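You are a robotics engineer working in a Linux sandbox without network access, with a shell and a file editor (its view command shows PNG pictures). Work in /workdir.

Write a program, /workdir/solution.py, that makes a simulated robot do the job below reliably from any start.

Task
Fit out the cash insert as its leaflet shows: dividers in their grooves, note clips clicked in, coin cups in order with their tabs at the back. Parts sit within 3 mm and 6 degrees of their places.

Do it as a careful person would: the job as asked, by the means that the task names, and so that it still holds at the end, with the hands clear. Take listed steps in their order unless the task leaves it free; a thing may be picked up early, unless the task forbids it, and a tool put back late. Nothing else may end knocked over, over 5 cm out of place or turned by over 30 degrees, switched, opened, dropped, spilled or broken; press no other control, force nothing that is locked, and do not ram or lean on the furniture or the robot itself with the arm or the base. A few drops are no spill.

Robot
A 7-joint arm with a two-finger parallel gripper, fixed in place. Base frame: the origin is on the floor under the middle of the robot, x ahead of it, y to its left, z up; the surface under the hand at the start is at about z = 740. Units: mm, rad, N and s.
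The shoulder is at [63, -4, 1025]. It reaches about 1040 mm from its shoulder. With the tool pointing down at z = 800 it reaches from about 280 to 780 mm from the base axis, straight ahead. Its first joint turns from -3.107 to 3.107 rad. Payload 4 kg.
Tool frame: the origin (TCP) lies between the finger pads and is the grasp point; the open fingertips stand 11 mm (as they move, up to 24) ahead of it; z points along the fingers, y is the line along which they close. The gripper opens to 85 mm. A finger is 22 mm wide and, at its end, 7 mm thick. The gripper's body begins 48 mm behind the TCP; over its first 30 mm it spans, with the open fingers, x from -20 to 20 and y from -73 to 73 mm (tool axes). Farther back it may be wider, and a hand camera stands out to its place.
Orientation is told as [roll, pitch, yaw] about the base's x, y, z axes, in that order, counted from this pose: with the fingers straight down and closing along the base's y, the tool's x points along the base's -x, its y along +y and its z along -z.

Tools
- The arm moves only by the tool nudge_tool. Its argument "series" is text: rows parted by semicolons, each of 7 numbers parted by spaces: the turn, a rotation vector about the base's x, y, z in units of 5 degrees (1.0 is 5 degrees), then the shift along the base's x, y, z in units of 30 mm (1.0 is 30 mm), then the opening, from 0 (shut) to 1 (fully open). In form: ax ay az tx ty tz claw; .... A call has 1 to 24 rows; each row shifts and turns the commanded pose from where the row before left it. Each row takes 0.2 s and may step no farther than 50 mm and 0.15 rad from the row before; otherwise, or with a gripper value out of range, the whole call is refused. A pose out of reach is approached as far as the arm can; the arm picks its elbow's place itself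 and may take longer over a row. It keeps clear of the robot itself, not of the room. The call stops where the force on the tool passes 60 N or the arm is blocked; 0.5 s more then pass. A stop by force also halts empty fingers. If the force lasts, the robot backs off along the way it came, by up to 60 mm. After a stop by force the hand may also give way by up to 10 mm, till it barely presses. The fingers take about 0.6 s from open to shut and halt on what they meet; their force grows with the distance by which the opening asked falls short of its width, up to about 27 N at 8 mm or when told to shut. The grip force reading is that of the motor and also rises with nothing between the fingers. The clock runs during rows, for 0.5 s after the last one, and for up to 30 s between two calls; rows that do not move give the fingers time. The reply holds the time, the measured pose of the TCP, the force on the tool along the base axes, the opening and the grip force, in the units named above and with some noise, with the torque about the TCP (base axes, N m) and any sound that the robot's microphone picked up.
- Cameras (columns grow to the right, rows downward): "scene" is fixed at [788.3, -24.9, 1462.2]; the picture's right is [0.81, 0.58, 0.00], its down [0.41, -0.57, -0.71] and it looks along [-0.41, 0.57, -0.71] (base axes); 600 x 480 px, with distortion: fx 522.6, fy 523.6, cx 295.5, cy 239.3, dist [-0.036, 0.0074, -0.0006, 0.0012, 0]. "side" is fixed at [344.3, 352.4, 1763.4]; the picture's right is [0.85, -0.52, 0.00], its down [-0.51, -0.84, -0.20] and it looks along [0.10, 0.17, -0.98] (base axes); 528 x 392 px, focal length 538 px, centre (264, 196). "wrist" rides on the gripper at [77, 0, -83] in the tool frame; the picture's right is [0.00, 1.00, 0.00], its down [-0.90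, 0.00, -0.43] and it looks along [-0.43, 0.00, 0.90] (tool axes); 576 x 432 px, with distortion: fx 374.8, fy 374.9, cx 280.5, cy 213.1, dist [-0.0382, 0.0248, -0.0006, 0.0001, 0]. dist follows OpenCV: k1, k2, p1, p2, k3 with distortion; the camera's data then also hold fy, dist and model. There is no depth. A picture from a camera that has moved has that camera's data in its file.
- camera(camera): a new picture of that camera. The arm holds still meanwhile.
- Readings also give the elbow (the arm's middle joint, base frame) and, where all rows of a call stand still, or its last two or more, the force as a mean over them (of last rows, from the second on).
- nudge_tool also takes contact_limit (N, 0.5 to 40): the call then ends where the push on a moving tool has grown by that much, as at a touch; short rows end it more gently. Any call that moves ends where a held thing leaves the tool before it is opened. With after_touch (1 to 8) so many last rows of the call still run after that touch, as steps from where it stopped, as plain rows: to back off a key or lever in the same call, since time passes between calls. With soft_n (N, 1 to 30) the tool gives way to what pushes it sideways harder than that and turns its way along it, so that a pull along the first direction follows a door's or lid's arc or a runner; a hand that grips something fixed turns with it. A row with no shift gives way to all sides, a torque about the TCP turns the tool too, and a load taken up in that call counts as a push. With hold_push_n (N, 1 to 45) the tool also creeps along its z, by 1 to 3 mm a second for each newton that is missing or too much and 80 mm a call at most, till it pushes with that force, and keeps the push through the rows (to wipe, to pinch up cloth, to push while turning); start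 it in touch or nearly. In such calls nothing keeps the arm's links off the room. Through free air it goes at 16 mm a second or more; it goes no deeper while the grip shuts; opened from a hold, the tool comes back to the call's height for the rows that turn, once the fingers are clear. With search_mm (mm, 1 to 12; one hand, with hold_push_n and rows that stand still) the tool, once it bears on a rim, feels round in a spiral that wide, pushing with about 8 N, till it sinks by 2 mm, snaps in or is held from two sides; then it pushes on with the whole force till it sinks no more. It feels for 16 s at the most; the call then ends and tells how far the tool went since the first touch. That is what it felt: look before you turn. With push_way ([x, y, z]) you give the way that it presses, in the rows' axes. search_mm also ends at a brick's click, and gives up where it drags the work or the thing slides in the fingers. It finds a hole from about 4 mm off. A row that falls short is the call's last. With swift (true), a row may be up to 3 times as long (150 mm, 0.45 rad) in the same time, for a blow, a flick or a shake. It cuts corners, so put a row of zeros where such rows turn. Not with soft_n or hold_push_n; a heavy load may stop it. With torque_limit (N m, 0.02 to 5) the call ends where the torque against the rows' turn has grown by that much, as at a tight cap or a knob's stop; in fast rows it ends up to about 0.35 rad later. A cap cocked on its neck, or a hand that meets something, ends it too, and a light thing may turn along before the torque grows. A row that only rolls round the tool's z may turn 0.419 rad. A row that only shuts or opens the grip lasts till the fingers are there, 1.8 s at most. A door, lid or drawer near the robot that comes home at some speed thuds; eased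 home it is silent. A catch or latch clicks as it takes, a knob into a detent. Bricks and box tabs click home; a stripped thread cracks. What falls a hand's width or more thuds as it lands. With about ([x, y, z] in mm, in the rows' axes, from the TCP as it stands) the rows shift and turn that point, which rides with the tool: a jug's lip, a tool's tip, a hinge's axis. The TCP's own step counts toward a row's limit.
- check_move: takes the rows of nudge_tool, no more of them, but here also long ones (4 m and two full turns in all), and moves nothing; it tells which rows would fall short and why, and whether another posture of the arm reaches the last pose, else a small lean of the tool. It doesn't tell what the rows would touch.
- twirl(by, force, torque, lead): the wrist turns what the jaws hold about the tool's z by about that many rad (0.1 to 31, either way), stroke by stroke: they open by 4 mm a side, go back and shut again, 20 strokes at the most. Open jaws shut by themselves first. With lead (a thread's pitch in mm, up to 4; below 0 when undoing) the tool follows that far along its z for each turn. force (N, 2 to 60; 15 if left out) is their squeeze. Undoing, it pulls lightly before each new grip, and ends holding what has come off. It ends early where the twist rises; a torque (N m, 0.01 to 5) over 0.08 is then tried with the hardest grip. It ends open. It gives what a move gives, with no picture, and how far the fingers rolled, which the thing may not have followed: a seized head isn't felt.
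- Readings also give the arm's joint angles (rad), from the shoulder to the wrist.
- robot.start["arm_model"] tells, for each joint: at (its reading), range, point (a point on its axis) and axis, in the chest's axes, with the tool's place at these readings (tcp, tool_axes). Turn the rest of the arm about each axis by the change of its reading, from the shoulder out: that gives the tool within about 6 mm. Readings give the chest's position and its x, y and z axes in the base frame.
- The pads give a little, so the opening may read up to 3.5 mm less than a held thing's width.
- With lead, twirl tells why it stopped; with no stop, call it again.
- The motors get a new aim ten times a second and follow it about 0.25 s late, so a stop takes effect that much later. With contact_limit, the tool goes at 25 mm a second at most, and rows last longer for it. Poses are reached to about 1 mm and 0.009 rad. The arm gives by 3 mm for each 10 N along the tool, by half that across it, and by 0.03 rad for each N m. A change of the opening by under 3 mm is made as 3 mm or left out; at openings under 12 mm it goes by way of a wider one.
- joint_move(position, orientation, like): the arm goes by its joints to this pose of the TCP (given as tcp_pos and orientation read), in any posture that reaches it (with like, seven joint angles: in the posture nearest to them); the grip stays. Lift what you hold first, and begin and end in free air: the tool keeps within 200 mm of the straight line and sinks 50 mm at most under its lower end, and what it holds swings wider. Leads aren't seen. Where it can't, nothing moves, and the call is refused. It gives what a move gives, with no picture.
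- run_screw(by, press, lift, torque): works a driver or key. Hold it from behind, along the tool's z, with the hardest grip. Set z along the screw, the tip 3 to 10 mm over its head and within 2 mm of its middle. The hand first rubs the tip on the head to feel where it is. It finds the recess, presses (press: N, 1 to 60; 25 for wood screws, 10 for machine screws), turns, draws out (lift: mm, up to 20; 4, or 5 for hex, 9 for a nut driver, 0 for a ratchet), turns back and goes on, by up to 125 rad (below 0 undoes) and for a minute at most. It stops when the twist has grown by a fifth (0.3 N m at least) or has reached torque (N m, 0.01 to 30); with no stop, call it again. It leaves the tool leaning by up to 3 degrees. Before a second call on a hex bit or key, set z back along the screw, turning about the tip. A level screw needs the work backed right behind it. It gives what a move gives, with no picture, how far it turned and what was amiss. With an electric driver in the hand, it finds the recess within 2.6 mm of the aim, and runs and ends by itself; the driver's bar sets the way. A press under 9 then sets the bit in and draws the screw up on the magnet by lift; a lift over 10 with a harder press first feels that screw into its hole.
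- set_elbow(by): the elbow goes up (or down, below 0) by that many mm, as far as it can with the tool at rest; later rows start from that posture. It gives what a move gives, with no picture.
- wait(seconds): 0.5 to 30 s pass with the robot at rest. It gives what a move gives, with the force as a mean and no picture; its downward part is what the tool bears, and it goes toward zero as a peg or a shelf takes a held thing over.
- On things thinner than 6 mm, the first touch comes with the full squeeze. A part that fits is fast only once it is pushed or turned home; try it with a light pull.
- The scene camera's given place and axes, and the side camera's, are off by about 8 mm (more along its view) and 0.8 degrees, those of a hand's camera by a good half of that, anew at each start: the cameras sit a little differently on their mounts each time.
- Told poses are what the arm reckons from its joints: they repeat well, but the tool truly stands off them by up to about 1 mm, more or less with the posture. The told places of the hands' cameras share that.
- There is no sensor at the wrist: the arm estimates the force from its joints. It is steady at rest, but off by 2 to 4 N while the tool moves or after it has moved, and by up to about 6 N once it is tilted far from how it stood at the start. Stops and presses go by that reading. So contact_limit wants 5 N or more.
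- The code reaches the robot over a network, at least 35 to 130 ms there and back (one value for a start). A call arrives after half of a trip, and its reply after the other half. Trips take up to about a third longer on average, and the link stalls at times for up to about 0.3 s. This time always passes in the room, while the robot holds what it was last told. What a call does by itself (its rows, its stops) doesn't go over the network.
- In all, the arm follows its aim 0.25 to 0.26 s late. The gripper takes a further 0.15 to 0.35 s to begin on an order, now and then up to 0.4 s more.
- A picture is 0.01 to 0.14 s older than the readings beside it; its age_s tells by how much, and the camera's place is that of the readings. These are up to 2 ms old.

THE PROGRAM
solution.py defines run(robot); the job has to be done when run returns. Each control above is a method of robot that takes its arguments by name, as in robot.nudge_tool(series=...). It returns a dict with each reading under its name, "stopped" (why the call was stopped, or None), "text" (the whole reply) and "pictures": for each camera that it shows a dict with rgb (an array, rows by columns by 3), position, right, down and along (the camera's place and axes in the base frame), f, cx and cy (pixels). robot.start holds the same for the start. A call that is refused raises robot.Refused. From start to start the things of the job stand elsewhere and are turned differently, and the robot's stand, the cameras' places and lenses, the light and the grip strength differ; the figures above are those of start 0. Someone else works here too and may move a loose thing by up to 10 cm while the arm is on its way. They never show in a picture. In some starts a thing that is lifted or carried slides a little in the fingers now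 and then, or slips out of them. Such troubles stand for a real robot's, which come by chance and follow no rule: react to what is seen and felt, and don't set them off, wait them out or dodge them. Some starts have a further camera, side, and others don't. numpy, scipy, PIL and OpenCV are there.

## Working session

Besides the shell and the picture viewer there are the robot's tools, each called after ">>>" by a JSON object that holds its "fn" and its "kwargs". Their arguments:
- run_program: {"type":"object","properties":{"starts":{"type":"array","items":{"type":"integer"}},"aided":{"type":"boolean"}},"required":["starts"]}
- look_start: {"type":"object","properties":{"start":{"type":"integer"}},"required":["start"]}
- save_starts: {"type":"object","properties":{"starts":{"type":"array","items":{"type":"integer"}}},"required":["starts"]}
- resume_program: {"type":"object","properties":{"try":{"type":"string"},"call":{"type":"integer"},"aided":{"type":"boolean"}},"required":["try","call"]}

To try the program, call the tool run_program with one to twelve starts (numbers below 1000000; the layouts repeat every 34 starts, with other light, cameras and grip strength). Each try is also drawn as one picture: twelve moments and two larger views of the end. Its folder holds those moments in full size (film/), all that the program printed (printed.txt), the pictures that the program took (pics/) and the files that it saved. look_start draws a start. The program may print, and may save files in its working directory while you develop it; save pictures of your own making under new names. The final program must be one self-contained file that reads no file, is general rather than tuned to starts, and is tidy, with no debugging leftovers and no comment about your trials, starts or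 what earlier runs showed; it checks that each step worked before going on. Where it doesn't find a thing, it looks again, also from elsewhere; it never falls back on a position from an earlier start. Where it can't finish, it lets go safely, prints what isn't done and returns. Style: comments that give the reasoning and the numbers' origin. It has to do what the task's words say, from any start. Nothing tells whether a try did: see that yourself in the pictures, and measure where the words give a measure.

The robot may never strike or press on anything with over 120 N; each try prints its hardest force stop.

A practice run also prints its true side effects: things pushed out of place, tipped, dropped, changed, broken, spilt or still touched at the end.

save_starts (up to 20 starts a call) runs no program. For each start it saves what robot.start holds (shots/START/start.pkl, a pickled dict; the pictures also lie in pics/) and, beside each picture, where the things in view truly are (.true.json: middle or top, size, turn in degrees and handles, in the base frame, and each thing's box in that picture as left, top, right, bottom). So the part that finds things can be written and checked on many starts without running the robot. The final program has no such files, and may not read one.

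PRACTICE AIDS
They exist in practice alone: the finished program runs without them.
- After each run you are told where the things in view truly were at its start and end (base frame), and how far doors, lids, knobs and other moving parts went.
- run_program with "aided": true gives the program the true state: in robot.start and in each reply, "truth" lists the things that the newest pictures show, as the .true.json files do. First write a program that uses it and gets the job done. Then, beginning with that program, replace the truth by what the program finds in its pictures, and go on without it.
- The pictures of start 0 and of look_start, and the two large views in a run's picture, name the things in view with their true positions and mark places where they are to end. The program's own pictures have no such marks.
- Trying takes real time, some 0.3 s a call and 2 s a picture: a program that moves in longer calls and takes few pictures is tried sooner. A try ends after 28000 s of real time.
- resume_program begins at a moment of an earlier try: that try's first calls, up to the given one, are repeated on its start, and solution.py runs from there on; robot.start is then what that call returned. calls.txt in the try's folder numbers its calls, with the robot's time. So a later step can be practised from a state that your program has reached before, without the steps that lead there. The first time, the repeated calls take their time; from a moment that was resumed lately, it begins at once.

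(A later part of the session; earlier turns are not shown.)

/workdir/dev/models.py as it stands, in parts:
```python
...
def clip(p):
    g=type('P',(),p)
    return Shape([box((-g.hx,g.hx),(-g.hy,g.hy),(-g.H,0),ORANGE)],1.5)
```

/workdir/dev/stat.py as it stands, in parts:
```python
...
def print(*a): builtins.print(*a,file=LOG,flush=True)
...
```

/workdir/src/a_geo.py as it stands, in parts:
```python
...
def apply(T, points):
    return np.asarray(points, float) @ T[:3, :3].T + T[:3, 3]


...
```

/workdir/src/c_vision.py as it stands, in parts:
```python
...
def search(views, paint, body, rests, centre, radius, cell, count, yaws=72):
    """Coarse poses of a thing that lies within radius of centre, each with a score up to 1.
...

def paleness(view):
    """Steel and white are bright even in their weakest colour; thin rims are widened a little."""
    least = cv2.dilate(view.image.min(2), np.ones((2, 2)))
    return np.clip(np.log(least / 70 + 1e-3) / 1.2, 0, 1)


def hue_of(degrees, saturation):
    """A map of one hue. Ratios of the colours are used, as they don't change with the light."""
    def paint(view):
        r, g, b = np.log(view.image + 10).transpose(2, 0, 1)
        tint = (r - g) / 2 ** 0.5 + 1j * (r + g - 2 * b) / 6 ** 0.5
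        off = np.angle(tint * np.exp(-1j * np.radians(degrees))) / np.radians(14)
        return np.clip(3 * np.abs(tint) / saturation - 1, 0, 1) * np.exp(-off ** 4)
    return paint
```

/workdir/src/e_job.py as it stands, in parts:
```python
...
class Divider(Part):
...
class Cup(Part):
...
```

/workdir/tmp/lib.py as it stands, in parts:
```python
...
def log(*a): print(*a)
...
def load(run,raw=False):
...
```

```bash
cd /workdir && cat src/e_job.py | head -420
```

```text
# ---------------------------------------------------------------- the parts

FLIP = pose(turn([0, 0, np.pi]))


class Part:
    """One part and its slot, which is its pose in the insert's frame when it is home."""

    alike = 1           # how many parts look the same
    twins = [np.eye(4)]  # turns that the coarse search can't tell apart

    def grasp(self, lean, side):
        """The tool's pose on the part, with the camera behind it (side 0) or before it (pi)."""
        R = hand(side, lean)
        # A leaning finger, 22 mm wide, reaches lower with one corner of its tip.
        tips = (0, self.held_at[1] + np.cos(side) * self.held_depth * np.tan(lean),
                self.held_at[2] - self.held_depth + 11 * np.sin(lean))
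        return pose(R, tips - R[:, 2] * fingertip(self.width))


class Divider(Part):
    kind, shape, body, alike = 'divider', DIVIDER, DIVIDER, 3
    paint = staticmethod(paleness)
    standing = pose(t=(0, 0, TRAY_FLOOR)), [53]
    # Held deep, so that it has far to go before it slides out.
    held_at, held_depth, width, opening = (0, 0, 28), 20, 3, 20
    hover = 85          # clear of the rail however far it has slid

    def __init__(self, number):
        self.name, self.slot = f'divider {number + 1}', pose(t=(GROOVES[number], 31.4, FLOOR))


class Clip(Part):
    kind, shape, body, alike = 'clip', CLIP, CLIP, 4
    paint = staticmethod(hue_of(59, 0.55))
    standing = pose(turn([0.055, 0, 0]), (0, 0, 38.8)), [54, 10]
    # The heads stand 16 mm apart and a finger is up to 12.5 thick: 2 mm of room to a side.
    held_at, held_depth, width, opening = (0, 0, 9), 6, 24, 28
    hover = 18          # its peg, 8 mm long, is then 10 mm over the rail

    def __init__(self, number):
        self.name, self.slot = f'note clip {number + 1}', pose(t=(SOCKETS[number], 113.2, RAIL))


class Cup(Part):
    standing = pose(t=(0, 0, TRAY_FLOOR)), [33, 50]
    twins = [np.eye(4), FLIP]
    # Held by the edges of its tab, above its neighbours' rims.
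    held_at, held_depth, width, opening = (0, 32.5, 38), 6, 34, 43
    hover = 42
    HUES = {'yellow': (79, 1.0), 'green': (165, 0.35), 'blue': (-113, 0.42), 'red': (33, 0.68)}

    def __init__(self, number):
        colour = list(CUP_COLOURS)[number]
        self.name = self.kind = f'{colour} coin cup'
        self.slot = pose(t=(BAYS[number], -81.4, FLOOR))
        self.shape = cup_shape(CUP_COLOURS[colour])
        # Inside, the white cup is no brighter than the tray; only its rim stands out.
        self.paint, self.body = ((hue_of(*self.HUES[colour]), CUP_BODY) if colour in self.HUES
                                 else (paleness, self.shape))


class Grip:
    """A part in the fingers; held is its pose in the tool frame.

    A part that slides goes down and tips about the line along which the fingers close. Its
    edges are noted in a picture taken at the grasp, and looked for again in later ones.
    """

    DROPS, TIPS = np.arange(-8, 12.1, 0.5), np.radians(np.arange(-25, 25.1, 0.5))

    def __init__(self, part, held, tool, view):
        self.part, self.held, self.first = part, held, held
        self.pivot = apply(inv(held), (0, 0, fingertip(part.width) - part.held_depth / 2))
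        points = view.surface(part.shape, tool @ held)
        lines = sample(view.lines(), view.project(points))
        keep = np.argsort(-np.abs(lines))[:1500]
        self.points, self.lines = apply(inv(tool @ held), points[keep]), lines[keep]

    def slid(self, drop, tip):
        return self.first @ pose(turn([tip, 0, 0]), self.pivot - (0, 0, drop)) @ pose(t=-self.pivot)

    def update(self, tool, view):
        if isinstance(self.part, Divider):
            return      # the camera sees only its edge; its slide is felt instead
        lines, down = view.lines(), -self.DROPS[:, None, None] * (tool @ self.first)[:3, 2]
        scores = np.real([sample(lines, view.project(apply(tool @ self.slid(0, tip), self.points) + down))
                          @ self.lines.conj() for tip in self.TIPS])
        # Shadows move too, so a slide has to fit clearly better than none.
        scores /= np.sum(np.abs(self.lines) ** 2)
        scores += 0.08 * np.exp(-(self.DROPS / 4) ** 2 - (self.TIPS[:, None] / 0.07) ** 2)
        i, j = np.unravel_index(scores.argmax(), scores.shape)
        self.held = self.slid(self.DROPS[j], self.TIPS[i])
        log('  in hand', self.DROPS[j], round(np.degrees(self.TIPS[i]), 1), round(scores.max(), 2), round(scores[50, 16], 2), true_part(None, self.part, tool @ self.held))  #D
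        note('hand', part=self.part.name, first=self.first, tool=tool, ref=self.ref)  #D


# ---------------------------------------------------------------- the job

class Unfinished(Exception):
    """The job can't go on."""


class Job:
    def __init__(self, robot):
        self.robot, self.arm = robot, Arm(robot)
        self.bench = 740.0      # the stated height; the calibration makes it exact
        self.insert = None
        self.seated = []
        self.overview, self.sighted = [], {}

    def look_from(self, goal):
        self.arm.travel(goal, self.bench + 150)
        return self.arm.look()

    def spot_insert(self, view, centre, radius, cell, count):
        """The likeliest poses of the insert in one picture, each with its share of edges."""
        found = search([view], darkness, INSERT_BODY, [(np.eye(4), [20])],
                       np.r_[centre[:2], self.bench], radius, cell, count)
        # Its outline is nearly square: only its inner walls tell which side is the back.
        return [best_fit([view], INSERT, [T @ pose(turn([0, 0, k * np.pi / 2])) for k in range(4)],
                         (30, 30, 10, 0.01, 0.01, 0.2), ground=BENCH,
                         reaches=(14, 8, 4, 2, 2)) for T, _ in found]

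    def find_insert(self):
        """Finds the insert, and with it the wrist camera's mount and colour balance."""
        arm = self.arm
        home = arm.tool[:3, 3]
        guesses = [guess for name, picture in self.robot.start['pictures'].items() if name != 'wrist'
                   for guess in self.spot_insert(View(picture), home, 700, 8, 4)]
        places = [T[:3, 3] for T, _ in sorted(guesses, key=lambda guess: -guess[1])
                  if 350 < np.linalg.norm(T[:2, 3]) < 850][:3]
        # Failing those, the hand looks round from where it began.
        places += [turn([0, 0, angle]) @ home * (1, 1, 0) / np.linalg.norm(home[:2]) * 550
                   for angle in (0, 0.5, -0.5, 1, -1)]
        if arm.now['joint angles'][1] < 0:
            # With the shoulder turned over, the third joint would run into its limit.
            arm.unwind(arm.viewpoint(np.r_[places[0][:2], self.bench], 450))
        for place in places:
            view = self.look_from(arm.viewpoint(np.r_[place[:2], self.bench], 450))
            found = self.spot_insert(view, place, 300, 5, 2)
            log('spot', place, [(show(T), round(s, 2)) for T, s in found])  #D
            T, share = max(found, key=lambda guess: guess[1], default=(None, 0))
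            if share < 0.5:
                continue
            T = level(T, self.bench)
            middle = apply(T, INSERT.middle)
            views = [view] + [self.look_from(arm.viewpoint(middle, 300, spin, 0.1)) for spin in (1.2, -1.2)]
            mount, T = calibrate(views, T)
            shares = [fit([view], INSERT, T, [1e-4] * 6, ground=BENCH, reaches=[2])[1] for view in views]
            log('calib', mount[:3, 3], np.degrees(turn_vector(mount[:3, :3])), show(T), np.array(shares))  #D
            if min(shares) > 0.6:
                rail = apply(T, [(x, y, RAIL) for x in range(-130, 130, 3) for y in (104, 122)])
                seen = [cv2.remap(view.image, view.project(rail[None]).astype(np.float32), None,
                                  cv2.INTER_LINEAR, borderMode=cv2.BORDER_REPLICATE)[0] for view in views]
                log('rail', [np.median(s, axis=0) for s in seen])  #D
                arm.mount, arm.gain = mount, DARK / np.median(np.vstack(seen), axis=0)
                self.insert, self.bench = T, T[2, 3]
                return
        raise Unfinished('the insert was not found')

    def fixed(self):
        """The insert and what is already in it."""
        return [(INSERT, self.insert)] + [(part.shape, self.insert @ part.slot) for part in self.seated]

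    def follow_insert(self, views, others=()):
        """Keeps the insert's pose up to date; tells if it is still about where it was."""
        T, share = fit(views, INSERT, self.insert, (3, 3, 0.3, 1e-3, 1e-3, 0.015),
                       self.fixed()[1:] + list(others), BENCH, (10, 4, 2, 2))
        log('  insert', round(share, 2), (inv(self.insert) @ T)[:3, 3])  #D
        if share > 0.35:
            self.insert = T
        return share > 0.35

    def refind_insert(self):
        place = self.insert[:3, 3]
        view = self.look_from(self.arm.viewpoint(place, 430))
        T, share = max(self.spot_insert(view, place, 250, 5, 2), key=lambda guess: guess[1],
                       default=(None, 0))
        if share < 0.4:
            raise Unfinished('the insert was lost from sight')
        self.insert = level(T, self.bench)
        self.follow_insert([view])

    def survey(self):
        """Pictures of the bench to both sides of the insert, each place from two of them."""
        place = self.insert[:3, 3]
        along = turn([0, 0, self.arm.outward(place)])[:, 0]
        self.overview = [self.look_from(self.arm.viewpoint(place + d * along, 430))
                         for d in (-350, -170, 170, 350)]
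        self.sighted = {}

    def sight(self, part, views, centre, radius):
        """Poses of loose parts of this kind, the surest first."""
        found = []
        seated = [self.insert @ other.slot for other in self.seated if other.kind == part.kind]
        for T, score in search(views, part.paint, part.body, [part.standing],
                               np.r_[centre[:2], self.bench], radius, 2, part.alike + 3):
            T, share = best_fit(views, part.shape, [T @ twin for twin in part.twins],
                                (4, 6, 0.1, 1e-3, 1e-3, 0.06), self.fixed(), reaches=(8, 4, 2, 2))
            log('  sight', part.kind, show(T), round(score, 2), round(share, 2))  #D
            if share > 0.35 and all(apart(T, other)[0] > 20 for other in seated):
                found.append((share + score, T))
        return [T for _, T in sorted(found, key=lambda item: -item[0])[:part.alike]]

    def find(self, part):
        """Where a loose part of this kind was seen; the bench is looked over again if need be."""
        for fresh in (False, True):
            if fresh:
                self.survey()
            if part.kind not in self.sighted:
                self.sighted[part.kind] = self.sight(part, self.overview, self.insert[:3, 3], 560)
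            if self.sighted[part.kind]:
                return self.sighted[part.kind].pop(0)
        return None

    def plan(self, part, T):
        """The part's pose, turned end for end if that suits, and a grasp that reaches both places."""
        arm, home = self.arm, self.insert @ part.slot
        if isinstance(part, Divider) and T[:3, 1] @ turn([0, 0, arm.outward(T[:3, 3])])[:, 1] < 0:
            T = T @ FLIP
        for lean in np.arange(0.1, 0.95, 0.05):
            for side in (0, np.pi):
                G = part.grasp(lean, side)
                if all(arm.reaches(raised(place @ G, 80)) and abs(arm.spin(place @ G)) < 2.6
                       for place in (T, home)):
                    return T, G
        return T, part.grasp(0.1, 0)

    def holding(self, part):
        """The pads give, so the opening may read up to 3.5 mm under the part's width."""
        return max(1.2, part.width - 4) < self.arm.width < part.width + 3

    def pick(self, part, T):
        """Takes the part seen at T; gives the grip, or None."""
        arm, settled = self.arm, False
        for _ in range(3):
            T, G = self.plan(part, T)
            over = T @ raised(G, 45)
            if not arm.travel(over, self.bench + 150 if apart(arm.tool, over)[0] > 70 else 0,
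                              opening=part.opening):
                return None
            seen, share = fit([arm.look()], part.shape, T, (4, 4, 0.1, 2e-3, 1e-3, 0.04), self.fixed(),
                              reaches=(14, 6, 3, 2, 2))
            log('  approach', show(seen), round(share, 2), (inv(T) @ seen)[:3, 3])  #D
            if share < 0.35:
                return None
            # Two looks have to agree, as someone may be moving the part.
            distance, angle = apart(T, seen)
            T, settled = seen, distance < 2.5 and angle < 0.08
            if settled:
                break
        if not settled:
            return None
        arm.move(T @ raised(G, 35), rest=0)
        arm.move(T @ G, step=8, contact_limit=10, rest=0)
        if apart(arm.tool, T @ G)[0] < 3:
            arm.move(opening=0)
            if self.holding(part):
                # The jaws centre the part and square it; the rest of the arm's miss remains.
                miss = inv(T @ G) @ arm.tool
                miss = nudge(np.r_[miss[:3, 3], turn_vector(miss[:3, :3])] * (1, 0, 1, 0, 1, 0))
                grip = Grip(part, inv(G @ miss), arm.tool, arm.look())
                grip.ref = len(_REC) - 1  #D
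                return grip
        self.let_go(part)
        return None

    def let_go(self, part):
        self.arm.move(opening=part.opening)
        self.arm.rise(30, step=10, rest=0)
        self.arm.rise(50, rest=0)

    def carry(self, grip, T):
        """Lifts the part and takes it over the pose T; tells if it is still held."""
        arm, part = self.arm, grip.part
        arm.rise(25, step=8, rest=0)
        # Nothing on the way stands higher than 58 mm; the rest is room for a slide.
        height = self.bench + 58 + 2 * part.held_depth - part.shape.low[2]
        over = raised(T, height - T[2, 3]) @ inv(grip.held)
        if self.holding(part):
            arm.move(raised(arm.tool, max(0, over[2, 3] - arm.tool[2, 3])), step=20, rest=0)
        if self.holding(part):
            arm.travel(over, over[2, 3], step=35)
        return self.holding(part)

    def lower(self, goal, step=4, limit=10):
        """Goes toward goal until something is touched; gives how far above goal that is."""
        self.arm.move(goal, step=step, contact_limit=limit, rest=0)
        return self.arm.tool[2, 3] - goal[2, 3]

    def aim(self, grip, x=0, y=0, z=0):
        """The tool's pose that holds the part this far off its slot."""
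        return self.insert @ grip.part.slot @ pose(t=(x, y, z)) @ inv(grip.held)

    def seat_divider(self, grip):
        # The grooves leave only 0.65 mm at each end, so the ends go in one by one, each with
        # the room of both. First, 2 mm clear of the rail, it is set on the ribs beside the
        # grooves, 26.3 mm over the floor: that levels it and tells how far it has slid.
        self.arm.move(self.aim(grip, 4.5, -2, grip.part.hover - 8), rest=0)
        slide = self.lower(self.aim(grip, 4.5, -2, 26.3 - 8)) - 8
        grip.held = grip.held @ pose(t=(0, 0, -slide))
        log('  slide', round(slide, 1), true_part(None, grip.part, self.arm.tool @ grip.held))  #D
        self.arm.move(self.aim(grip, 4.5, -2, 29.5), self.aim(grip, 0, -2, 29.5), step=3, rest=0)
        for y, z in ((0.6, 29.5), (0.6, 21), (0, 19)):
            if self.lower(self.aim(grip, 0, y, z)) > 3:
                return False
        return self.lower(self.aim(grip, z=-10)) < 13.5

    def seat_cup(self, grip):
        self.arm.move(self.aim(grip, z=38), rest=0)
        self.lower(self.aim(grip, z=-4))
        return self.feels_home(grip)

    def seat_clip(self, grip):
        arm = self.arm
        arm.move(self.aim(grip, z=15), rest=0)
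        # The peg slides in freely but for its last 2 mm.
        if self.lower(self.aim(grip), step=2, limit=7) > 4.5:
            arm.move(rest=3, hold_push_n=18, search_mm=4, push_way=[0, 0, -1])
            log('  search', arm.now.get('the tool went since the first touch'))  #D
        if 'snap' not in arm.heard:
            # The click takes about 14 N, for which the arm and the pads give by 12 mm.
            self.lower(raised(arm.tool, -30), step=2, limit=20)
        if arm.now['wrist_force'][2] > 8:
            arm.rise(0.5 * arm.now['wrist_force'][2], step=4)
        return 'snap' in arm.heard or self.feels_home(grip)

    def feels_home(self, grip):
        """A part that meets a wall tips in the fingers with hardly any force, so it is looked at."""
        grip.update(self.arm.tool, self.arm.look())
        return self.is_home(grip.part, self.arm.tool @ grip.held)

    def press(self, part, force):
        """Presses a clip's head with the shut fingertips, as a thumb would."""
        arm, home = self.arm, self.insert @ part.slot
        R = (home @ self.plan(part, home)[1])[:3, :3]
        # The leaning tips touch with their lower edge, which goes onto the head's middle.
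        edge = (-11 * np.sign(R[2, 0]), 0, fingertip(0))
        touch = pose(R, apply(home, (0, 1, part.shape.high[2])) - R @ edge)
        arm.travel(raised(touch, 30), self.bench + 130, opening=0)
        if self.lower(raised(touch, 6), step=8) < 3:
            self.lower(raised(touch, -30), step=2, limit=force)
        arm.rise(60, step=20, opening=0)

    def hover(self, grip):
        """Holds the part just over its slot, with a last look at both."""
        arm, part = self.arm, grip.part
        for look in range(4):
            view = arm.look()
            grip.update(arm.tool, view)
            # Over the rail few of the insert's edges show; in doubt the whole is looked at.
            if not self.follow_insert([view], [(part.shape, arm.tool @ grip.held)]) and look == 0:
                arm.rise(50)
                self.refind_insert()
                arm.travel(self.aim(grip, z=part.hover + 25), self.bench + 150)
            elif apart(arm.tool, self.aim(grip, z=part.hover))[0] > 12:
                self.lower(self.aim(grip, z=part.hover), step=8)
                arm.move()
            else:
                break

    def place(self, grip):
        """Puts the held part into its slot, or as far in as it goes, and lets go."""
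        arm, part = self.arm, grip.part
        seat = {Divider: self.seat_divider, Clip: self.seat_clip, Cup: self.seat_cup}[type(part)]
        arm.heard = ''
        for attempt in range(5):
            if attempt:
                log('  BLOCKED', show(inv(self.insert @ part.slot) @ arm.tool @ grip.held))  #D
                arm.rise(self.aim(grip, z=part.hover + 8)[2, 3] - arm.tool[2, 3], step=8)
            self.hover(grip)
            if not self.holding(part) or seat(grip):
                break
        self.let_go(part)

    def look_round(self, point, distance):
        """Two pictures of a place, from its left and its right, for its depth.

        Both look at a slant, inward or, for far places, outward: so a cup's tab stands out.
        """
        lean = 0.1 if np.linalg.norm(point[:2] - self.arm.shoulder[:2]) < 640 else 0.75
        self.arm.opening = 85
        return [self.look_from(self.arm.viewpoint(point, distance, 0, lean, roll)) for roll in (0.3, -0.3)]

    def is_home(self, part, T):
        """Within the 3 mm and 6 degrees allowed. Heights are seen less well, but a part that
        isn't down lies higher by 8 mm at least."""
        home, seen = (P @ pose(t=part.shape.middle) for P in (self.insert @ part.slot, T))
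        x, y, z = (seen - home)[:3, 3]
        return np.hypot(x, y) < 3 and abs(z) < 5 and apart(home, seen)[1] < 0.1

    def seen_home(self, part, views):
        home = self.insert @ part.slot
        others = [item for item, other in zip(self.fixed(), [None] + self.seated) if other is not part]
        T, share = fit(views, part.shape, home, (2, 2, 3, 0.05, 0.03, 0.03), others, DARK)
        log('  home?', part.name, round(share, 2), show(inv(home) @ T), true_part(self, part, T))  #D
        return share > 0.35 and self.is_home(part, T)

    def inspect(self, part):
        """Looks closely whether the part is in its slot."""
        home = self.insert @ part.slot
        views = self.look_round(apply(home, part.shape.middle), 240)
        self.follow_insert(views, [(part.shape, home)])
        return self.seen_home(part, views)

    def install(self, part):
        for _ in range(6):
            T = self.find(part)
            if T is None:
                return
            log('==', part.name, show(T))  #D
            place = apply(T, part.shape.middle)
            views = self.look_round(place, 260)
            note('locate', part=part.name, place=place, fixed=[p.name for p in self.seated], insert=self.insert)  #D
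            T = min(self.sight(part, views, place, 150), key=lambda F: apart(F, T)[0], default=None)
            if T is None:
                log('NOT SEEN')  #D
```

```bash
cd /workdir && sed -n '405,470p' src/e_job.py; cat src/z_dev.py; cat tmp/lib.py tmp/sum.py tmp/f1.py
```

```text
        views = self.look_round(apply(home, part.shape.middle), 240)
        self.follow_insert(views, [(part.shape, home)])
        return self.seen_home(part, views)

    def install(self, part):
        for _ in range(6):
            T = self.find(part)
            if T is None:
                return
            log('==', part.name, show(T))  #D
            place = apply(T, part.shape.middle)
            views = self.look_round(place, 260)
            note('locate', part=part.name, place=place, fixed=[p.name for p in self.seated], insert=self.insert)  #D
            T = min(self.sight(part, views, place, 150), key=lambda F: apart(F, T)[0], default=None)
            if T is None:
                log('NOT SEEN')  #D
                self.survey()
                continue
            log('  located', show(T), true_part(self, part, T))  #D
            grip = self.pick(part, T)
            if grip is None:
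                log('MISSED')  #D
                self.survey()
                continue
            if dev_drop(self, grip): return  #D
            if not self.carry(grip, self.insert @ part.slot):
                log('DROPPED')  #D
                self.let_go(part)
                self.look_round(self.arm.tool[:3, 3] * (1, 1, 0) + (0, 0, self.bench), 300)
                self.survey()
                continue
            self.place(grip)
            home = self.inspect(part)
            for force in (24, 30, 36):
                if home and isinstance(part, Clip) and 'snap' not in self.arm.heard:
                    log('  PRESS')  #D
                    self.press(part, force)
                    home = self.inspect(part)
            if home:
                self.seated.append(part)
                return
            log('NOT HOME')  #D
            return

    def work(self, parts):
        self.find_insert()
        save(mount=self.arm.mount, gain=self.arm.gain, insert=self.insert)  #D
        self.survey()
        for part in parts:
            self.install(part)
        views = self.look_round(apply(self.insert, INSERT.middle), 360)
        self.follow_insert(views)
        self.seated = [part for part in self.seated if self.seen_home(part, views)]


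def run(robot):
    parts = [kind(number) for kind, count in ((Divider, 3), (Clip, 4), (Cup, 5)) for number in range(count)]
    job = Job(robot)
    try:
        job.work(parts)
    except Unfinished as reason:
        print('Stopped:', reason)
    missing = [part.name for part in parts if part not in job.seated]
    print('Not in place: ' + ', '.join(missing) if missing else 'The insert is fitted out.')


# ---- development wrapper
import pickle, time, traceback
np.set_printoptions(suppress=True, linewidth=220, precision=2, legacy='1.25')
_LOG = None; _REC = []; _SAVED = {}
_NAMES = ('spare cash insert', 'note divider', 'note clip', 'coin cup')
def log(*a): print(' '.join(' '.join(str(x) for x in a).replace('array', '').split(' ')).replace('    ', ' '), file=_LOG, flush=True)
def note(tag, **k): _SAVED.setdefault(tag, []).append(dict(k, n=len(_REC) - 1))
def save(**k): _SAVED.update(k)
def show(T): return '%s %s' % (T[:3, 3].round(1), Rotation.from_matrix(T[:3, :3]).as_euler('xyz', degrees=True).round(1))
def true_part(job, part, T):
    tr = [t for t in _REC[-1][2].get('truth', []) if t['name'] in _NAMES and t['name'].split()[-1] in part.name]
    if not tr: return ''
    m = apply(T, part.shape.middle); t = min(tr, key=lambda t: np.linalg.norm(m - t['centre']))
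    return 'TRUE %s tilt %s z %s' % (((t['centre'] - m) @ T[:3, :3]).round(1), t['tilt'], t['centre'][2])
true_in_hand = true_part
DROP = 0.0
_rng = None
def dev_drop(job, grip):
    global _rng
    if _rng is None: _rng = np.random.default_rng(int(abs(job.insert[0, 3] * 1000)))
    part, arm = grip.part, job.arm
    if _rng.random() >= DROP: return False
    start = apply(arm.tool @ grip.held, part.shape.middle)
    def truth(): return [t for t in _REC[-1][2]['truth'] if t['name'] in _NAMES and t['name'].split()[-1] in part.name]
    before = [t['centre'] for t in truth()]
    early = _rng.random() < 0.4
    if early:
        h = _rng.uniform(15, 45); arm.rise(h, step=8, rest=0); arm.rise(15, step=8, opening=part.width + 5); what = 'early %.0f' % h
    else:
        f = _rng.uniform(0.05, 1); T = job.insert @ part.slot
        over = raised(T, job.bench + 58 + 2 * part.held_depth - part.shape.low[2] - T[2, 3]) @ inv(grip.held)
        arm.rise(over[2, 3] - arm.tool[2, 3], step=20); A = arm.tool.copy()
        def at(f): return pose(turn(f * turn_vector(over[:3, :3] @ A[:3, :3].T)) @ A[:3, :3], A[:3, 3] + f * (over - A)[:3, 3])
        n = int(apart(A, over)[0] / 35) + 1; k = int(f * n)
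        d = np.r_[turn_vector(over[:3, :3] @ A[:3, :3].T) / np.radians(5), (over - A)[:3, 3] / 30] / n
        rows = [np.r_[d, 0 if i < k - 1 else (part.width + 6) / 85] for i in range(min(n, k + 3))] + [np.r_[np.zeros(6), (part.width + 6) / 85]] * 2
        arm.now = job.robot.nudge_tool(series='; '.join(' '.join('%.4f' % v for v in r) for r in rows)); what = 'carry %.2f' % f
    job.let_go(part); job.look_from(arm.viewpoint(arm.tool[:3, 3] * (1, 1, 0) + (0, 0, job.bench), 400))
    tr = truth(); t = max(tr, key=lambda t: min(np.linalg.norm(np.subtract(t['centre'], c)) for c in before))
    if min(np.linalg.norm(np.subtract(t['centre'], c)) for c in before) < 2: t = min(tr, key=lambda t: np.linalg.norm(t['centre'] - start))
    log('FELL', part.name, what, 'in insert', apply(inv(job.insert), t['centre']).round(0), 'tilt', t['tilt'], 'moved', (t['centre'] - start).round(0))
    job.look_round(np.r_[t['centre'][:2], job.bench + 20], 260)
    note('fell', part=part.name, truth=t, fixed=[p.name for p in job.seated], insert=job.insert, what=what)
    job.look_from(arm.viewpoint(np.r_[t['centre'][:2], job.bench + 20], 260, 0.9, 0.2))
    return True
class _Proxy:
    def __init__(s, r): s.r = r; s.start = r.start; s.Refused = r.Refused; s.n = 0; _REC.append(('start', {}, r.start))
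    def __getattr__(s, name):
        def call(**k):
            s.n += 1
            try: out = getattr(s.r, name)(**k)
            except s.Refused as e:
                log('   REFUSED', name, e); _REC.append((name, k, None)); raise
            keep = dict(out)
            if name != 'camera': keep.pop('pictures', None)
            _REC.append((name, k, keep))
            if name != 'camera':
                o = {a: b for a, b in k.items() if a != 'series'}
                log('   #%d t%.0f' % (s.n, out['clock']), out['tcp_pos'], 'F', out['wrist_force'], 'w', out['grip_width'], out['grip_force'], o or '', (out['stopped'] or '')[:230], out.get('heard', ''))
            else: log('   #%d pic' % s.n)
            return out
        return call
_run = run
def run(robot):
    global _LOG
    _LOG = open('log.txt', 'w'); t0 = time.process_time()
    try: _run(_Proxy(robot))
    except Exception:
        log(traceback.format_exc()); print(traceback.format_exc()[-600:])
    finally:
        log('cpu', time.process_time() - t0)
        if type(robot).__name__ != 'Replay': pickle.dump((_REC, _SAVED), open('log.pkl', 'wb'))
import sys,pickle,json,time,os,glob
for f in ['a_geo','b_models','c_vision','d_arm',os.environ.get('JOB','e_job')]: exec(compile(open(f'src/{f}.py').read(),f,'exec'))
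np.set_printoptions(suppress=True,linewidth=220,precision=2,legacy='1.25')
NAMES=('spare cash insert','note divider','note clip','coin cup')
def log(*a): print(*a)
def save(**k): pass
def show(T): return '%s %s' % (T[:3, 3].round(1), Rotation.from_matrix(T[:3, :3]).as_euler('xyz', degrees=True).round(1))
def tool_of(r): return pose(Rotation.from_euler('xyz',r['orientation']).as_matrix()@np.diag([-1.,1,-1]),r['tcp_pos'])
def load(run,raw=False):
    rec,sv=pickle.load(open(f'runs/{run}/log.pkl','rb')); V={}; now=rec[0][2]
    for n,(name,k,out) in enumerate(rec):
        if name=='camera' and 'wrist' in out['pictures']:
            a=() if raw or 'mount' not in sv else (sv['mount'],sv['gain'])
            v=View(out['pictures']['wrist'],*a,fingers=[(finger_shape(now['grip_width']),tool_of(now))])
            v.tool=tool_of(now); v.w=now['grip_width']; v.truth=[t for t in out.get('truth',[]) if t['name'] in NAMES]; V[n]=v
        elif name!='camera' and out: now=out
    return V,sv,rec
def sheet(ims,cols,out):
    ims=list(ims)
    while len(ims)%cols: ims.append(np.zeros_like(ims[0]))
    cv2.imwrite(out,np.vstack([np.hstack(ims[i:i+cols]) for i in range(0,len(ims),cols)]))
def overlay(v,items,others=(),scale=2,ground=TRAY,gamma=0.8):
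    im=(255*np.clip(cv2.resize(v.image,None,fx=scale,fy=scale,interpolation=cv2.INTER_CUBIC)/255.,0,1)**gamma).astype(np.uint8)[...,::-1].copy()
    for shape,T in items:
        P,pull,firm,where=v.measure(shape,T,list(others),ground,2)
        if not len(P): continue
        o,w=pair(np.zeros((len(P),6)),firm,where,2,np.ones(6))
        for p,x in zip(v.project(P),w):
            c=(0,255,0) if x>0.5 else (0,200,255) if x>0.2 else (0,0,255)
            cv2.circle(im,tuple(np.round(((p+0.5)*scale-0.5)*16).astype(int)),16,c,-1,cv2.LINE_AA,4)
    return im
def load_pics(run):
    V=[]
    for f in sorted(glob.glob(f'runs/{run}/pics/*_wrist.png'))[1:]:
        p=json.load(open(f[:-3]+'json')); p['rgb']=cv2.imread(f)[...,::-1].copy(); v=View(p)
        C=pose(np.array([[0,1,0],[-0.9027,0,-0.4302],[-0.4302,0,0.9027]]).T,(77,0,-83))
        v.tool=v.camera@inv(C); v.fingers=[(finger_shape(85),v.tool)]; V.append(v)
    return V
def true0(s):
    L=[t for n in ('scene','side','wrist') for t in json.load(open(f'shots/{s%34}/pics/000_{n}.true.json'))['things'] if t['name'] in NAMES]
    out=[]
    for t in L:
        if all(t['centre']!=o['centre'] for o in out): out.append(t)
    return out
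import sys,re,glob,pickle,numpy as np
for d in sorted(glob.glob(f'runs/{sys.argv[1]}_start*'),key=lambda d:int(d.split('start')[1])):
    L=open(d+'/log.txt').read().splitlines(); cur=''; ev=[]
    for l in L:
        m=re.match(r' *(in hand|slide) (\S+) (\S+)',l)
        if m and (abs(float(m[2]))>1.6 or m[1]!='slide' and abs(float(m[3]))>1.6): ev.append(f'{cur}: {m[1]} {m[2]} {m[3]} '+l[l.find('TRUE')+5:].split(' z ')[0])
        if l.startswith('=='): cur=l[3:].split(' [')[0].replace('coin ','').replace('note ','')
        m=re.match(r' *([A-Z]{4,}.*|fell short|joint_move ref|Traceback)',l)
        if m: ev.append(f'{cur}: {m.group(1)[:50]}')
    rec,sv=pickle.load(open(d+'/log.pkl','rb'))
    tr=[r[2]['truth'] for r in rec if r[2] and 'truth' in r[2]]
    end=[t for t in tr[-1] if t['name'] in ('note divider','note clip','coin cup')] if tr else []
    bad=[(t['name'],t['centre'],t['tilt']) for t in end if t['centre'][2]!=(774 if 'clip' in t['name'] else 771) or t['tilt']>1]
    print(d.split('_')[1],len(end),'BAD' if bad else 'ok',bad or '',open(d+'/printed.txt').read().strip()[-60:],'|','; '.join(ev))
exec(open('tmp/lib.py').read())
ims=[]
for d in sorted(glob.glob(f'runs/{sys.argv[1]}_start*')):
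    V,sv,rec=load(d[5:])
    for h in sv.get('fell',[]):
        if sys.argv[2] in h['part'] and h['truth']['tilt']>4:
            v=V[h['n']]; im=(255*(np.clip(v.image,0,255)/255)**0.75).astype(np.uint8)[60:360,130:430,::-1].copy()
            cv2.putText(im,f"{d.split('start')[1]}#{h['n']} t{h['truth']['tilt']}",(3,15),0,0.5,(0,0,255),2); ims.append(im)
sheet(ims,5,'tmp/a.png')
```

```bash
cd /workdir && python3 tmp/sum.py 015 | cut -c1-220 | head -90; grep -c "" runs/015_start1/log.txt; grep -h -E "NOT SEEN|MISSED|fell short" runs/015_*/log.txt | cut -c1-200 | head -20
```

```text
start1 12 BAD [('note divider', [563.0, 448.0, 769.0], 0), ('note divider', [602.0, 419.0, 769.0], 0), ('note divider', [401.0, 479.0, 765.0], 90), ('coin cup', [139.0, 571.0, 773.0], 24), ('coin cup', [186.0, 814.0, 769
start3 12 BAD [('note divider', [553.0, 404.0, 769.0], 6), ('note divider', [567.0, 377.0, 760.0], 84), ('note divider', [593.0, 389.0, 761.0], 96), ('coin cup', [82.0, 682.0, 769.0], 0), ('coin cup', [277.0, 518.0, 801.
start4 12 BAD [('note divider', [585.0, 342.0, 752.0], 110), ('coin cup', [364.0, 493.0, 788.0], 68), ('note clip', [530.0, 226.0, 770.0], 3), ('note clip', [594.0, 174.0, 770.0], 3), ('note clip', [535.0, 299.0, 759.0],
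start8 12 BAD [('note divider', [440.0, 353.0, 766.0], 96), ('note divider', [681.0, 243.0, 769.0], 0), ('coin cup', [278.0, 525.0, 772.0], 21), ('coin cup', [282.0, 350.0, 788.0], 20), ('coin cup', [197.0, 445.0, 771.0]
start16 12 BAD [('note divider', [671.0, 291.0, 863.0], 0), ('note divider', [706.0, 258.0, 769.0], 0), ('note divider', [742.0, 226.0, 769.0], 0), ('coin cup', [190.0, 541.0, 769.0], 0), ('coin cup', [337.0, 682.0, 769.
Refused: row 1 steps farther than a row can; nothing moved | divider 1: FELL divider 1 early 32 in insert [-95. 248.  29.]; divider 2: REFUSED nudge_tool row 1 steps farther than a row ; divider 2: Traceback
start22 12 BAD [('coin cup', [91.0, 441.0, 769.0], 0), ('coin cup', [233.0, 587.0, 769.0], 0), ('coin cup', [221.0, 460.0, 769.0], 0), ('coin cup', [148.0, 385.0, 769.0], 0), ('coin cup', [163.0, 516.0, 769.0], 0), ('not
Refused: row 1 steps farther than a row can; nothing moved | clip 1: REFUSED nudge_tool row 1 steps farther than a row ; clip 1: Traceback
535
fell short (8.852530933825546, 0.20119187268090544) clock: 56.9
fell short (3.7856606584175743, 0.07467136894295122) clock: 247.2
fell short (7.603656078419084, 0.17128742868879965) clock: 314.3
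fell short (15.405741012015683, 0.32120486436401496) clock: 53.4
MISSED
fell short (72.59615645532267, 0.4119789943252142) clock: 126.7
MISSED
fell short (71.80315964923304, 0.41748989062226477) clock: 147.9
MISSED
fell short (72.82005537701144, 0.41764322378285873) clock: 169.0
MISSED
fell short (73.31600304294174, 0.4170686080430231) clock: 190.5
MISSED
fell short (72.66837051087717, 0.41490512092956167) clock: 211.8
MISSED
fell short (71.58904439740644, 0.41106043666420017) clock: 233.2
MISSED
fell short (3.574325965431577, 0.06073234997074048) clock: 348.0
MISSED
MISSED
```

```bash
cd /workdir && grep -n -E "MISSED" runs/015_*/log.txt | cut -c1-100; for s in 1 3 4 8; do echo "-- $s"; grep -v -E "^ +#" runs/015_start$s/log.txt | grep -A12 -E "^== .*cup" | grep -E "==|located|sight|MISSED" | cut -c1-150 | head -30; done
```

```text
runs/015_start3/log.txt:92:MISSED
runs/015_start3/log.txt:167:MISSED
runs/015_start3/log.txt:209:MISSED
runs/015_start3/log.txt:251:MISSED
runs/015_start3/log.txt:293:MISSED
runs/015_start3/log.txt:335:MISSED
runs/015_start3/log.txt:377:MISSED
runs/015_start4/log.txt:118:MISSED
runs/015_start4/log.txt:153:MISSED
runs/015_start4/log.txt:188:MISSED
runs/015_start8/log.txt:336:MISSED
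-- 1
== white coin cup [ 48.3 679.  743.9] [  0.   -0.  -39.9]
  sight white coin cup [ 48.4 679.1 743.8] [ -0.   -0.  -39.9] 0.52 0.59
  sight white coin cup [-16.6 580.9 744. ] [0.  0.  8.7] 0.2 0.03
  sight white coin cup [ 61.3 694.4 743.8] [  0.   -0.  -40.1] 0.19 0.33
  sight white coin cup [ 33.1 660.8 743.9] [ -0.   -0.  -39.9] 0.18 0.33
  located [ 48.4 679.1 743.8] [ -0.   -0.  -39.9] TRUE [-0.3 -0.3  0.2] tilt 0 z 769.0
== yellow coin cup [188.  846.5 744. ] [  0. 0.  140.3]
  sight yellow coin cup [178.8 835.9 743.9] [ -0.   -0.  -39.8] 0.87 0.63
  sight yellow coin cup [162.3 816.  744. ] [ -0.   -0.  -39.8] 0.53 0.32
  sight yellow coin cup [193.7 853.6 744. ] [ -0.   0. 140.] 0.51 0.3
  sight yellow coin cup [ 93.3 926.  744. ] [ 0.  -0.  -5.2] 0.36 0.09
  located [178.8 835.9 743.9] [ -0.   -0.  -39.8] TRUE [-0.7 -0.4  0.1] tilt 0 z 769.0
  sight green coin cup [176.6 707.6 744. ] [  0.   -0.  -39.8] 0.76 0.53
  sight green coin cup [188.9 722.2 744. ] [ -0. 0.  139.9] 0.54 0.23
  sight green coin cup [166.9 696.2 744. ] [ -0.   0. 140.] 0.48 0.32
  sight green coin cup [161.8 723.5 744. ] [  -0. -0.  -168.7] 0.32 0.11
== green coin cup [176.6 707.6 744. ] [  0.   -0.  -39.8]
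  sight green coin cup [176.3 707.7 744. ] [ -0. 0.  -39.8] 0.83 0.43
  sight green coin cup [191.3 725.6 744. ] [ -0. 0.  140.5] 0.51 0.2
  sight green coin cup [159.6 687.8 744. ] [  0. 0.  -40.2] 0.47 0.23
  sight green coin cup [152.9 724.8 744. ] [  0.   -0.  -34.1] 0.34 0.14
  located [176.3 707.7 744. ] [ -0. 0.  -39.8] TRUE [-0.4  0.   0. ] tilt 0 z 769.0
== blue coin cup [110.1 628.1 744. ] [ -0.   -0.  -39.9]
  sight blue coin cup [110.1 627.9 744.1] [ -0. 0.  -39.9] 0.84 0.47
  sight blue coin cup [122.5 642.9 744. ] [ -0. 0.  -39.7] 0.51 0.22
  sight blue coin cup [ 96.8 611.9 744. ] [  0.   -0.  140.3] 0.46 0.25
  sight blue coin cup [ 98.  638.1 744. ] [ -0. 0.  -41.4] 0.34 0.14
  located [110.1 627.9 744.1] [ -0. 0.  -39.9] TRUE [-0.9 -0.6 -0.1] tilt 0 z 769.0
== red coin cup [114.9 759.1 743.9] [  0. 0.  -40.1]
  sight red coin cup [114.9 759.2 743.8] [ -0. 0.  -39.8] 0.89 0.51
-- 3
== white coin cup [ 77.8 676.7 744.1] [ -0.   -0.  -45.2]
  sight white coin cup [ 78.3 676.8 743.8] [ -0.   -0.  -45.3] 0.47 0.66
  sight white coin cup [102.7 700.7 744. ] [ -0. 0.  134.3] 0.18 0.35
  sight white coin cup [ 53.6 718.1 744. ] [ -0.   -0.  134.4] 0.16 0.2
  sight white coin cup [ 62.9 692.5 744.1] [  0. 0.  -45.9] 0.16 0.16
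  located [ 78.3 676.8 743.8] [ -0.   -0.  -45.3] TRUE [-0.3 -0.1  0.2] tilt 0 z 769.0
  sight yellow coin cup [222.6 820.1 744.1] [ -0. 0.  -45.3] 0.82 0.68
  sight yellow coin cup [232.8 830.2 744.1] [ -0.   -0.  -45.3] 0.58 0.41
  sight yellow coin cup [199.5 797.3 744.1] [  0.   -0.  134.7] 0.51 0.4
  sight yellow coin cup [ 97.6 812.8 744.1] [  0.   -0.  -26.9] 0.37 0.11
== yellow coin cup [222.6 820.1 744.1] [ -0. 0.  -45.3]
  sight yellow coin cup [223.  820.4 744. ] [ -0.   -0.  -45.2] 0.88 0.68
  sight yellow coin cup [206.9 804.4 744.1] [ -0.   -0.  -45.3] 0.53 0.33
  sight yellow coin cup [239.3 836.5 744.1] [ -0. 0.  134.9] 0.5 0.31
  sight yellow coin cup [249.1 971.3 744.1] [  -0.  0.  -142.5] 0.37 0.09
  located [223.  820.4 744. ] [ -0.   -0.  -45.2] TRUE [-0.4  0.5  0. ] tilt 0 z 769.0
== green coin cup [208.  693.  744.1] [ -0.   -0.  -45.2]
  sight green coin cup [208.2 693.3 744.1] [ -0. 0.  -45.3] 0.87 0.52
  sight green coin cup [194.3 679.6 744.1] [  0.   -0.  134.5] 0.52 0.26
  sight green coin cup [226.  710.8 744.1] [ -0. 0.  134.7] 0.47 0.21
  sight green coin cup [220.6 680.8 744. ] [  0.   -0.  -45.5] 0.32 0.24
  located [208.2 693.3 744.1] [ -0. 0.  -45.3] TRUE [ 0.1 -0.4 -0.1] tilt 0 z 769.0
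== blue coin cup [134.2 619.8 744.2] [ -0.   -0.  -45.3]
  sight blue coin cup [134.2 620.2 744.3] [ -0. 0.  -45.3] 0.76 0.55
  sight blue coin cup [148.7 634.4 744.2] [ -0. 0.  -45.4] 0.44 0.24
  sight blue coin cup [119.8 605.9 744.2] [ -0.   -0.  134.8] 0.43 0.26
  sight blue coin cup [116.1 638.1 744.2] [ -0.   -0.  -44.7] 0.36 0.2
  located [134.2 620.2 744.3] [ -0. 0.  -45.3] TRUE [ 0.7  0.4 -0.2] tilt 0 z 769.0
  sight red coin cup [151.7 749.9 744.1] [ -0. 0.  -45.3] 0.86 0.64
  sight red coin cup [171.6 769.5 744.1] [  0.   -0.  134.4] 0.52 0.36
-- 4
== white coin cup [133.1 561.5 743.7] [  0.   -0.  -48.7]
  sight white coin cup [133.3 561.9 743.7] [  0. 0.  -48.7] 0.52 0.68
  sight white coin cup [118.7 549.1 743.8] [  0. 0.  -48.6] 0.26 0.35
  sight white coin cup [ 93.7 519.  743.8] [-0.  -0.  41.4] 0.22 0.18
  sight white coin cup [155.  581.  743.8] [ -0. 0.  -48.9] 0.21 0.31
  located [133.3 561.9 743.7] [  0. 0.  -48.7] TRUE [0.4 0.6 0.3] tilt 0 z 769.0
== yellow coin cup [286.3 695.9 743.7] [ -0. 0.  -48.8]
  sight yellow coin cup [286.8 696.1 743.6] [ -0. 0.  -48.7] 0.86 0.66
  sight yellow coin cup [266.2 678.1 743.8] [ -0.  -0. -49.] 0.53 0.35
  sight yellow coin cup [303.2 710.5 743.7] [ -0. 0.  131.3] 0.52 0.31
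  sight yellow coin cup [175.1 736.  743.8] [ -0.   -0.  158.8] 0.38 0.09
  located [286.8 696.1 743.6] [ -0. 0.  -48.7] TRUE [0.2 0.  0.4] tilt 0 z 769.0
== green coin cup [263.4 569.4 743.8] [ -0. 0.  131.3]
  sight green coin cup [264.  570.1 743.8] [  0. 0.  -48.7] 0.7 0.54
  sight green coin cup [244.5 552.8 743.7] [  0.   -0.  131.8] 0.45 0.28
  sight green coin cup [278.3 582.7 743.7] [  0. 0.  -48.7] 0.34 0.3
  sight green coin cup [247.  590.3 743.8] [ -0. 0.  -50.4] 0.31 0.12
  located [264.  570.1 743.8] [  0. 0.  -48.7] TRUE [0.7 0.7 0.2] tilt 0 z 769.0
== blue coin cup [185.9 501.2 743.8] [  0.   -0.  -48.6]
  sight blue coin cup [185.9 501.4 743.7] [ -0. 0.  -48.7] 0.78 0.53
  sight blue coin cup [163.6 481.9 743.7] [ -0. 0.  -48.5] 0.46 0.23
  sight blue coin cup [201.3 515.  743.7] [  0. 0.  -48.9] 0.43 0.25
  sight blue coin cup [175.3 513.7 743.8] [ -0. 0.  -50.2] 0.34 0.12
  located [185.9 501.4 743.7] [ -0. 0.  -48.7] TRUE [-0.3  0.5  0.3] tilt 0 z 769.0
== red coin cup [210.4 629.5 743.8] [ -0.   -0.  131.1]
  sight red coin cup [211.5 630.1 743.9] [ -0.   -0.  -48.7] 0.89 0.61
  sight red coin cup [196.7 617.1 743.8] [  0. 0.  131.1] 0.52 0.3
  sight red coin cup [230.9 647.  743.8] [  0. 0.  131.3] 0.49 0.24
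  sight red coin cup [223.7 616.3 743.8] [ -0. 0.  -48.6] 0.34 0.18
  located [211.5 630.1 743.9] [ -0.   -0.  -48.7] TRUE [-0.4  1.   0.1] tilt 0 z 769.0
-- 8
== white coin cup [ 88.1 542.5 743.9] [ -0.   -0.  -46.8]
  sight white coin cup [ 88.5 542.6 743.8] [ -0. 0.  -46.7] 0.4 0.68
  sight white coin cup [109.2 562.1 743.9] [ -0.   -0.  133.5] 0.21 0.3
  sight white coin cup [ 73.6 528.6 743.9] [ -0. 0.  -46.7] 0.19 0.35
  sight white coin cup [ 39.3 510.1 743.9] [  -0.  0.  -136.8] 0.18 0.17
  located [ 88.5 542.6 743.8] [ -0. 0.  -46.7] TRUE [0.1 0.7 0.2] tilt 0 z 769.0
== yellow coin cup [236.6 682.2 743.9] [  0. 0.  -46.7]
  sight yellow coin cup [236.6 682.6 743.9] [ -0.   -0.  -46.7] 0.86 0.63
  sight yellow coin cup [252.  696.9 744. ] [  0. 0.  133.3] 0.53 0.29
  sight yellow coin cup [216.6 663.7 744. ] [  0.   -0.  -46.6] 0.51 0.34
  sight yellow coin cup [131.5 706.  743.9] [ -0.   -0.  -23.9] 0.37 0.08
  located [236.6 682.6 743.9] [ -0.   -0.  -46.7] TRUE [-0.1  0.6  0.1] tilt 0 z 769.0
MISSED
  sight yellow coin cup [281.3 612.  743.9] [ -0.   -0.  -47.1] 0.76 0.65
  sight yellow coin cup [295.5 625.2 743.9] [ -0.   -0.  -47.1] 0.53 0.35
  sight yellow coin cup [269.  600.5 743.9] [  0. 0.  132.9] 0.5 0.47
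  sight yellow coin cup [158.3 786.5 743.9] [-0.   0.   2.4] 0.43 0.17
== yellow coin cup [281.3 612.  743.9] [ -0.   -0.  -47.1]
  sight yellow coin cup [281.3 612.5 743.8] [ -0.   -0.  -47.1] 0.85 0.65
  sight yellow coin cup [268.9 601.1 743.9] [  0. 0.  132.8] 0.53 0.43
  sight yellow coin cup [298.  628.  743.9] [ -0. 0.  132.8] 0.51 0.31
  sight yellow coin cup [131.4 694.7 743.9] [0.  0.  0.2] 0.37 0.11
  located [281.3 612.5 743.8] [ -0.   -0.  -47.1] TRUE [-0.5  0.1  0.2] tilt 0 z 769.0
  sight green coin cup [218.2 554.6 744. ] [  0. 0.  133.1] 0.77 0.49
  sight green coin cup [233.8 569.1 744. ] [  0. 0.  132.6] 0.51 0.32
  sight green coin cup [200.8 538.5 744. ] [ -0. 0.  132.7] 0.44 0.28
  sight green coin cup [235.6 555.2 744. ] [   0.  0.  -136.2] 0.31 0.26
== green coin cup [218.2 554.6 744. ] [  0. 0.  133.1]
  sight green coin cup [219.2 555.5 744.1] [ -0.   -0.  -46.9] 0.61 0.46
  sight green coin cup [204.7 542.  744. ] [ -0.  -0. 133.] 0.35 0.26
```

```bash
cd /workdir && cat tmp/p1.py; python3 - <<'E'
exec(open('tmp/lib.py').read())
for d in sorted(glob.glob('runs/015_start*')):
    rec,sv=pickle.load(open(d+'/log.pkl','rb'))
    for h in sv.get('fell',[]): print(d[5:],h['n'],h['part'],h['what'],h['truth'].get('tilt'),apply(inv(h['insert']),h['truth']['centre']).round(0))
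print(h['truth'])
E
```

```text
exec(open('tmp/lib.py').read())
ims=[]
def pale2(view):
    r,g,b=np.log(cv2.GaussianBlur(view.image,(0,0),0.8)+10).transpose(2,0,1)
    green,warm=g-(r+b)/2,r-b
    return paleness(view)*np.clip((0.09-np.abs(green))/0.04,0,1)*np.clip((warm+0.04)/0.04,0,1)*np.clip((0.3-warm)/0.1,0,1),green,warm
for run,n in (('015_start1',214),('015_start3',35),('015_start4',35),('015_start8',265)):
    V,sv,rec=load(run); v=V[n]; p,g,w=pale2(v)
    f=lambda a:cv2.cvtColor(np.clip(a*255,0,255).astype(np.uint8),cv2.COLOR_GRAY2BGR)
    ims+=[x[40:360,110:460] for x in (np.clip(v.image,0,255).astype(np.uint8)[...,::-1],f(paleness(v)),f(0.5+w/0.3),f(p))]
sheet(ims,4,'tmp/a.png')
015_start1 37 divider 1 carry 0.54 90 [92. 40. 25.]
015_start1 66 divider 2 early 36 0 [281. 129.  29.]
015_start1 89 divider 3 carry 0.44 0 [234. 125.  29.]
015_start1 166 note clip 3 carry 0.18 55 [169.  -6.  15.]
015_start1 191 note clip 4 early 18 3 [247. -22.  30.]
015_start1 214 white coin cup carry 0.67 24 [-164.  -66.   33.]
015_start1 239 yellow coin cup carry 0.07 0 [-291.  146.   29.]
015_start1 316 red coin cup carry 0.08 0 [-276.   56.   30.]
015_start16 35 divider 1 early 32 0 [-95. 248.  29.]
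015_start3 35 divider 1 early 27 84 [240.  15.  20.]
015_start3 81 divider 2 carry 0.42 95 [248.  40.  21.]
015_start3 236 note clip 2 early 39 90 [ 167. -172.   12.]
015_start3 259 note clip 3 carry 0.07 60 [185. -86.  16.]
015_start3 284 note clip 4 carry 0.14 53 [296. -72.  37.]
015_start3 307 white coin cup early 22 0 [-319. -118.   29.]
015_start3 384 blue coin cup carry 0.61 0 [-65. -94.  61.]
015_start3 407 red coin cup early 15 0 [-321.  -15.   29.]
015_start4 35 divider 1 carry 0.36 115 [165.  82.  13.]
015_start4 171 note clip 1 early 38 3 [285. -32.  30.]
015_start4 196 note clip 2 carry 0.49 22 [159.  14.  19.]
015_start4 254 note clip 4 early 32 3 [290. -30.  31.]
015_start4 385 red coin cup carry 0.44 68 [-100.   25.   49.]
015_start8 63 divider 2 early 28 0 [319. 123.  30.]
015_start8 86 divider 3 carry 0.91 91 [71. 37. 25.]
015_start8 109 note clip 1 early 20 3 [219. -34.  30.]
015_start8 132 note clip 2 carry 0.57 23 [105.  37.  24.]
015_start8 155 note clip 3 carry 0.14 10 [317. -27.  36.]
015_start8 178 note clip 4 carry 0.05 16 [247.  75.  18.]
015_start8 242 yellow coin cup carry 0.40 21 [-166.   50.   32.]
015_start8 265 green coin cup carry 0.80 21 [-43. -74.  48.]
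015_start8 288 blue coin cup carry 0.17 19 [-170.  -64.   31.]
015_start8 311 red coin cup carry 0.56 10 [-91. -20.  82.]
{'name': 'coin cup', 'centre': [285.0, 422.0, 822.0], 'size': [50.0, 72.0, 50.0], 'yaw': -56.0, 'tilt': 10, 'foot_top_z': [790.0, 853.0]}
```

```bash
cd /workdir && python3 - <<'E'
s=open('src/c_vision.py').read()
old=s[s.index("def paleness(view):"):s.index("def hue_of(")]
new='''def paleness(view):
    """Steel and white are bright even in their weakest colour, and a little warm in tint.

    The trays are bluish and the bench is green. Thin rims are widened a little.
    """
    r, g, b = np.log(cv2.GaussianBlur(view.image, (0, 0), 0.8) + 10).transpose(2, 0, 1)
    least = cv2.dilate(view.image.min(2), np.ones((2, 2)))
    terms = [np.log(least / 70 + 1e-3) / 1.2, (0.09 - np.abs(g - (r + b) / 2)) / 0.04,
             (r - b + 0.04) / 0.04, (0.3 - r + b) / 0.1]
    return np.clip(terms, 0, 1).prod(0)


'''
open('src/c_vision.py','w').write(s.replace(old,new))
E
cat > tmp/p2.py <<'E'
exec(open('tmp/lib.py').read())
def pale1(view):
    least = cv2.dilate(view.image.min(2), np.ones((2, 2)))
    return np.clip(np.log(least / 70 + 1e-3) / 1.2, 0, 1)
runs=[d[5:] for d in sorted(glob.glob('runs/01[134]_start*'))]
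for run in runs:
    V,sv,rec=load(run); ns=sorted(V); views=[V[n] for n in ns[3:7]]; ins=sv['insert']
    tr={tuple(t['centre']):t for v in views for t in v.truth}
    out=run
    for part in (Divider(0),Cup(0)):
        for paint in (pale1,paleness):
            F=search(views,paint,part.body,[part.standing],ins[:3,3],560,2,part.alike+3)
            ok=[any(np.linalg.norm(apply(T,part.shape.middle)-c)<15 and t['name'].split()[-1] in part.name for c,t in tr.items()) for T,s in F]
            out+=' | %s ok %s no %.2f'%(part.kind[:3],np.round([s for (T,s),o in zip(F,ok) if o],2),max([s for (T,s),o in zip(F,ok) if not o],default=0))
    print(out,flush=True)
E
time python3 tmp/p2.py
```

```text
Traceback (most recent call last):
  File "/workdir/tmp/p2.py", line 7, in <module>
    V,sv,rec=load(run); ns=sorted(V); views=[V[n] for n in ns[3:7]]; ins=sv['insert']
             ~~~~^^^^^
  File "<string>", line 10, in load
FileNotFoundError: [Errno 2] No such file or directory: 'runs/011_start11/log.pkl'

real	0m0.301s
user	0m0.472s
sys	0m0.032s
```

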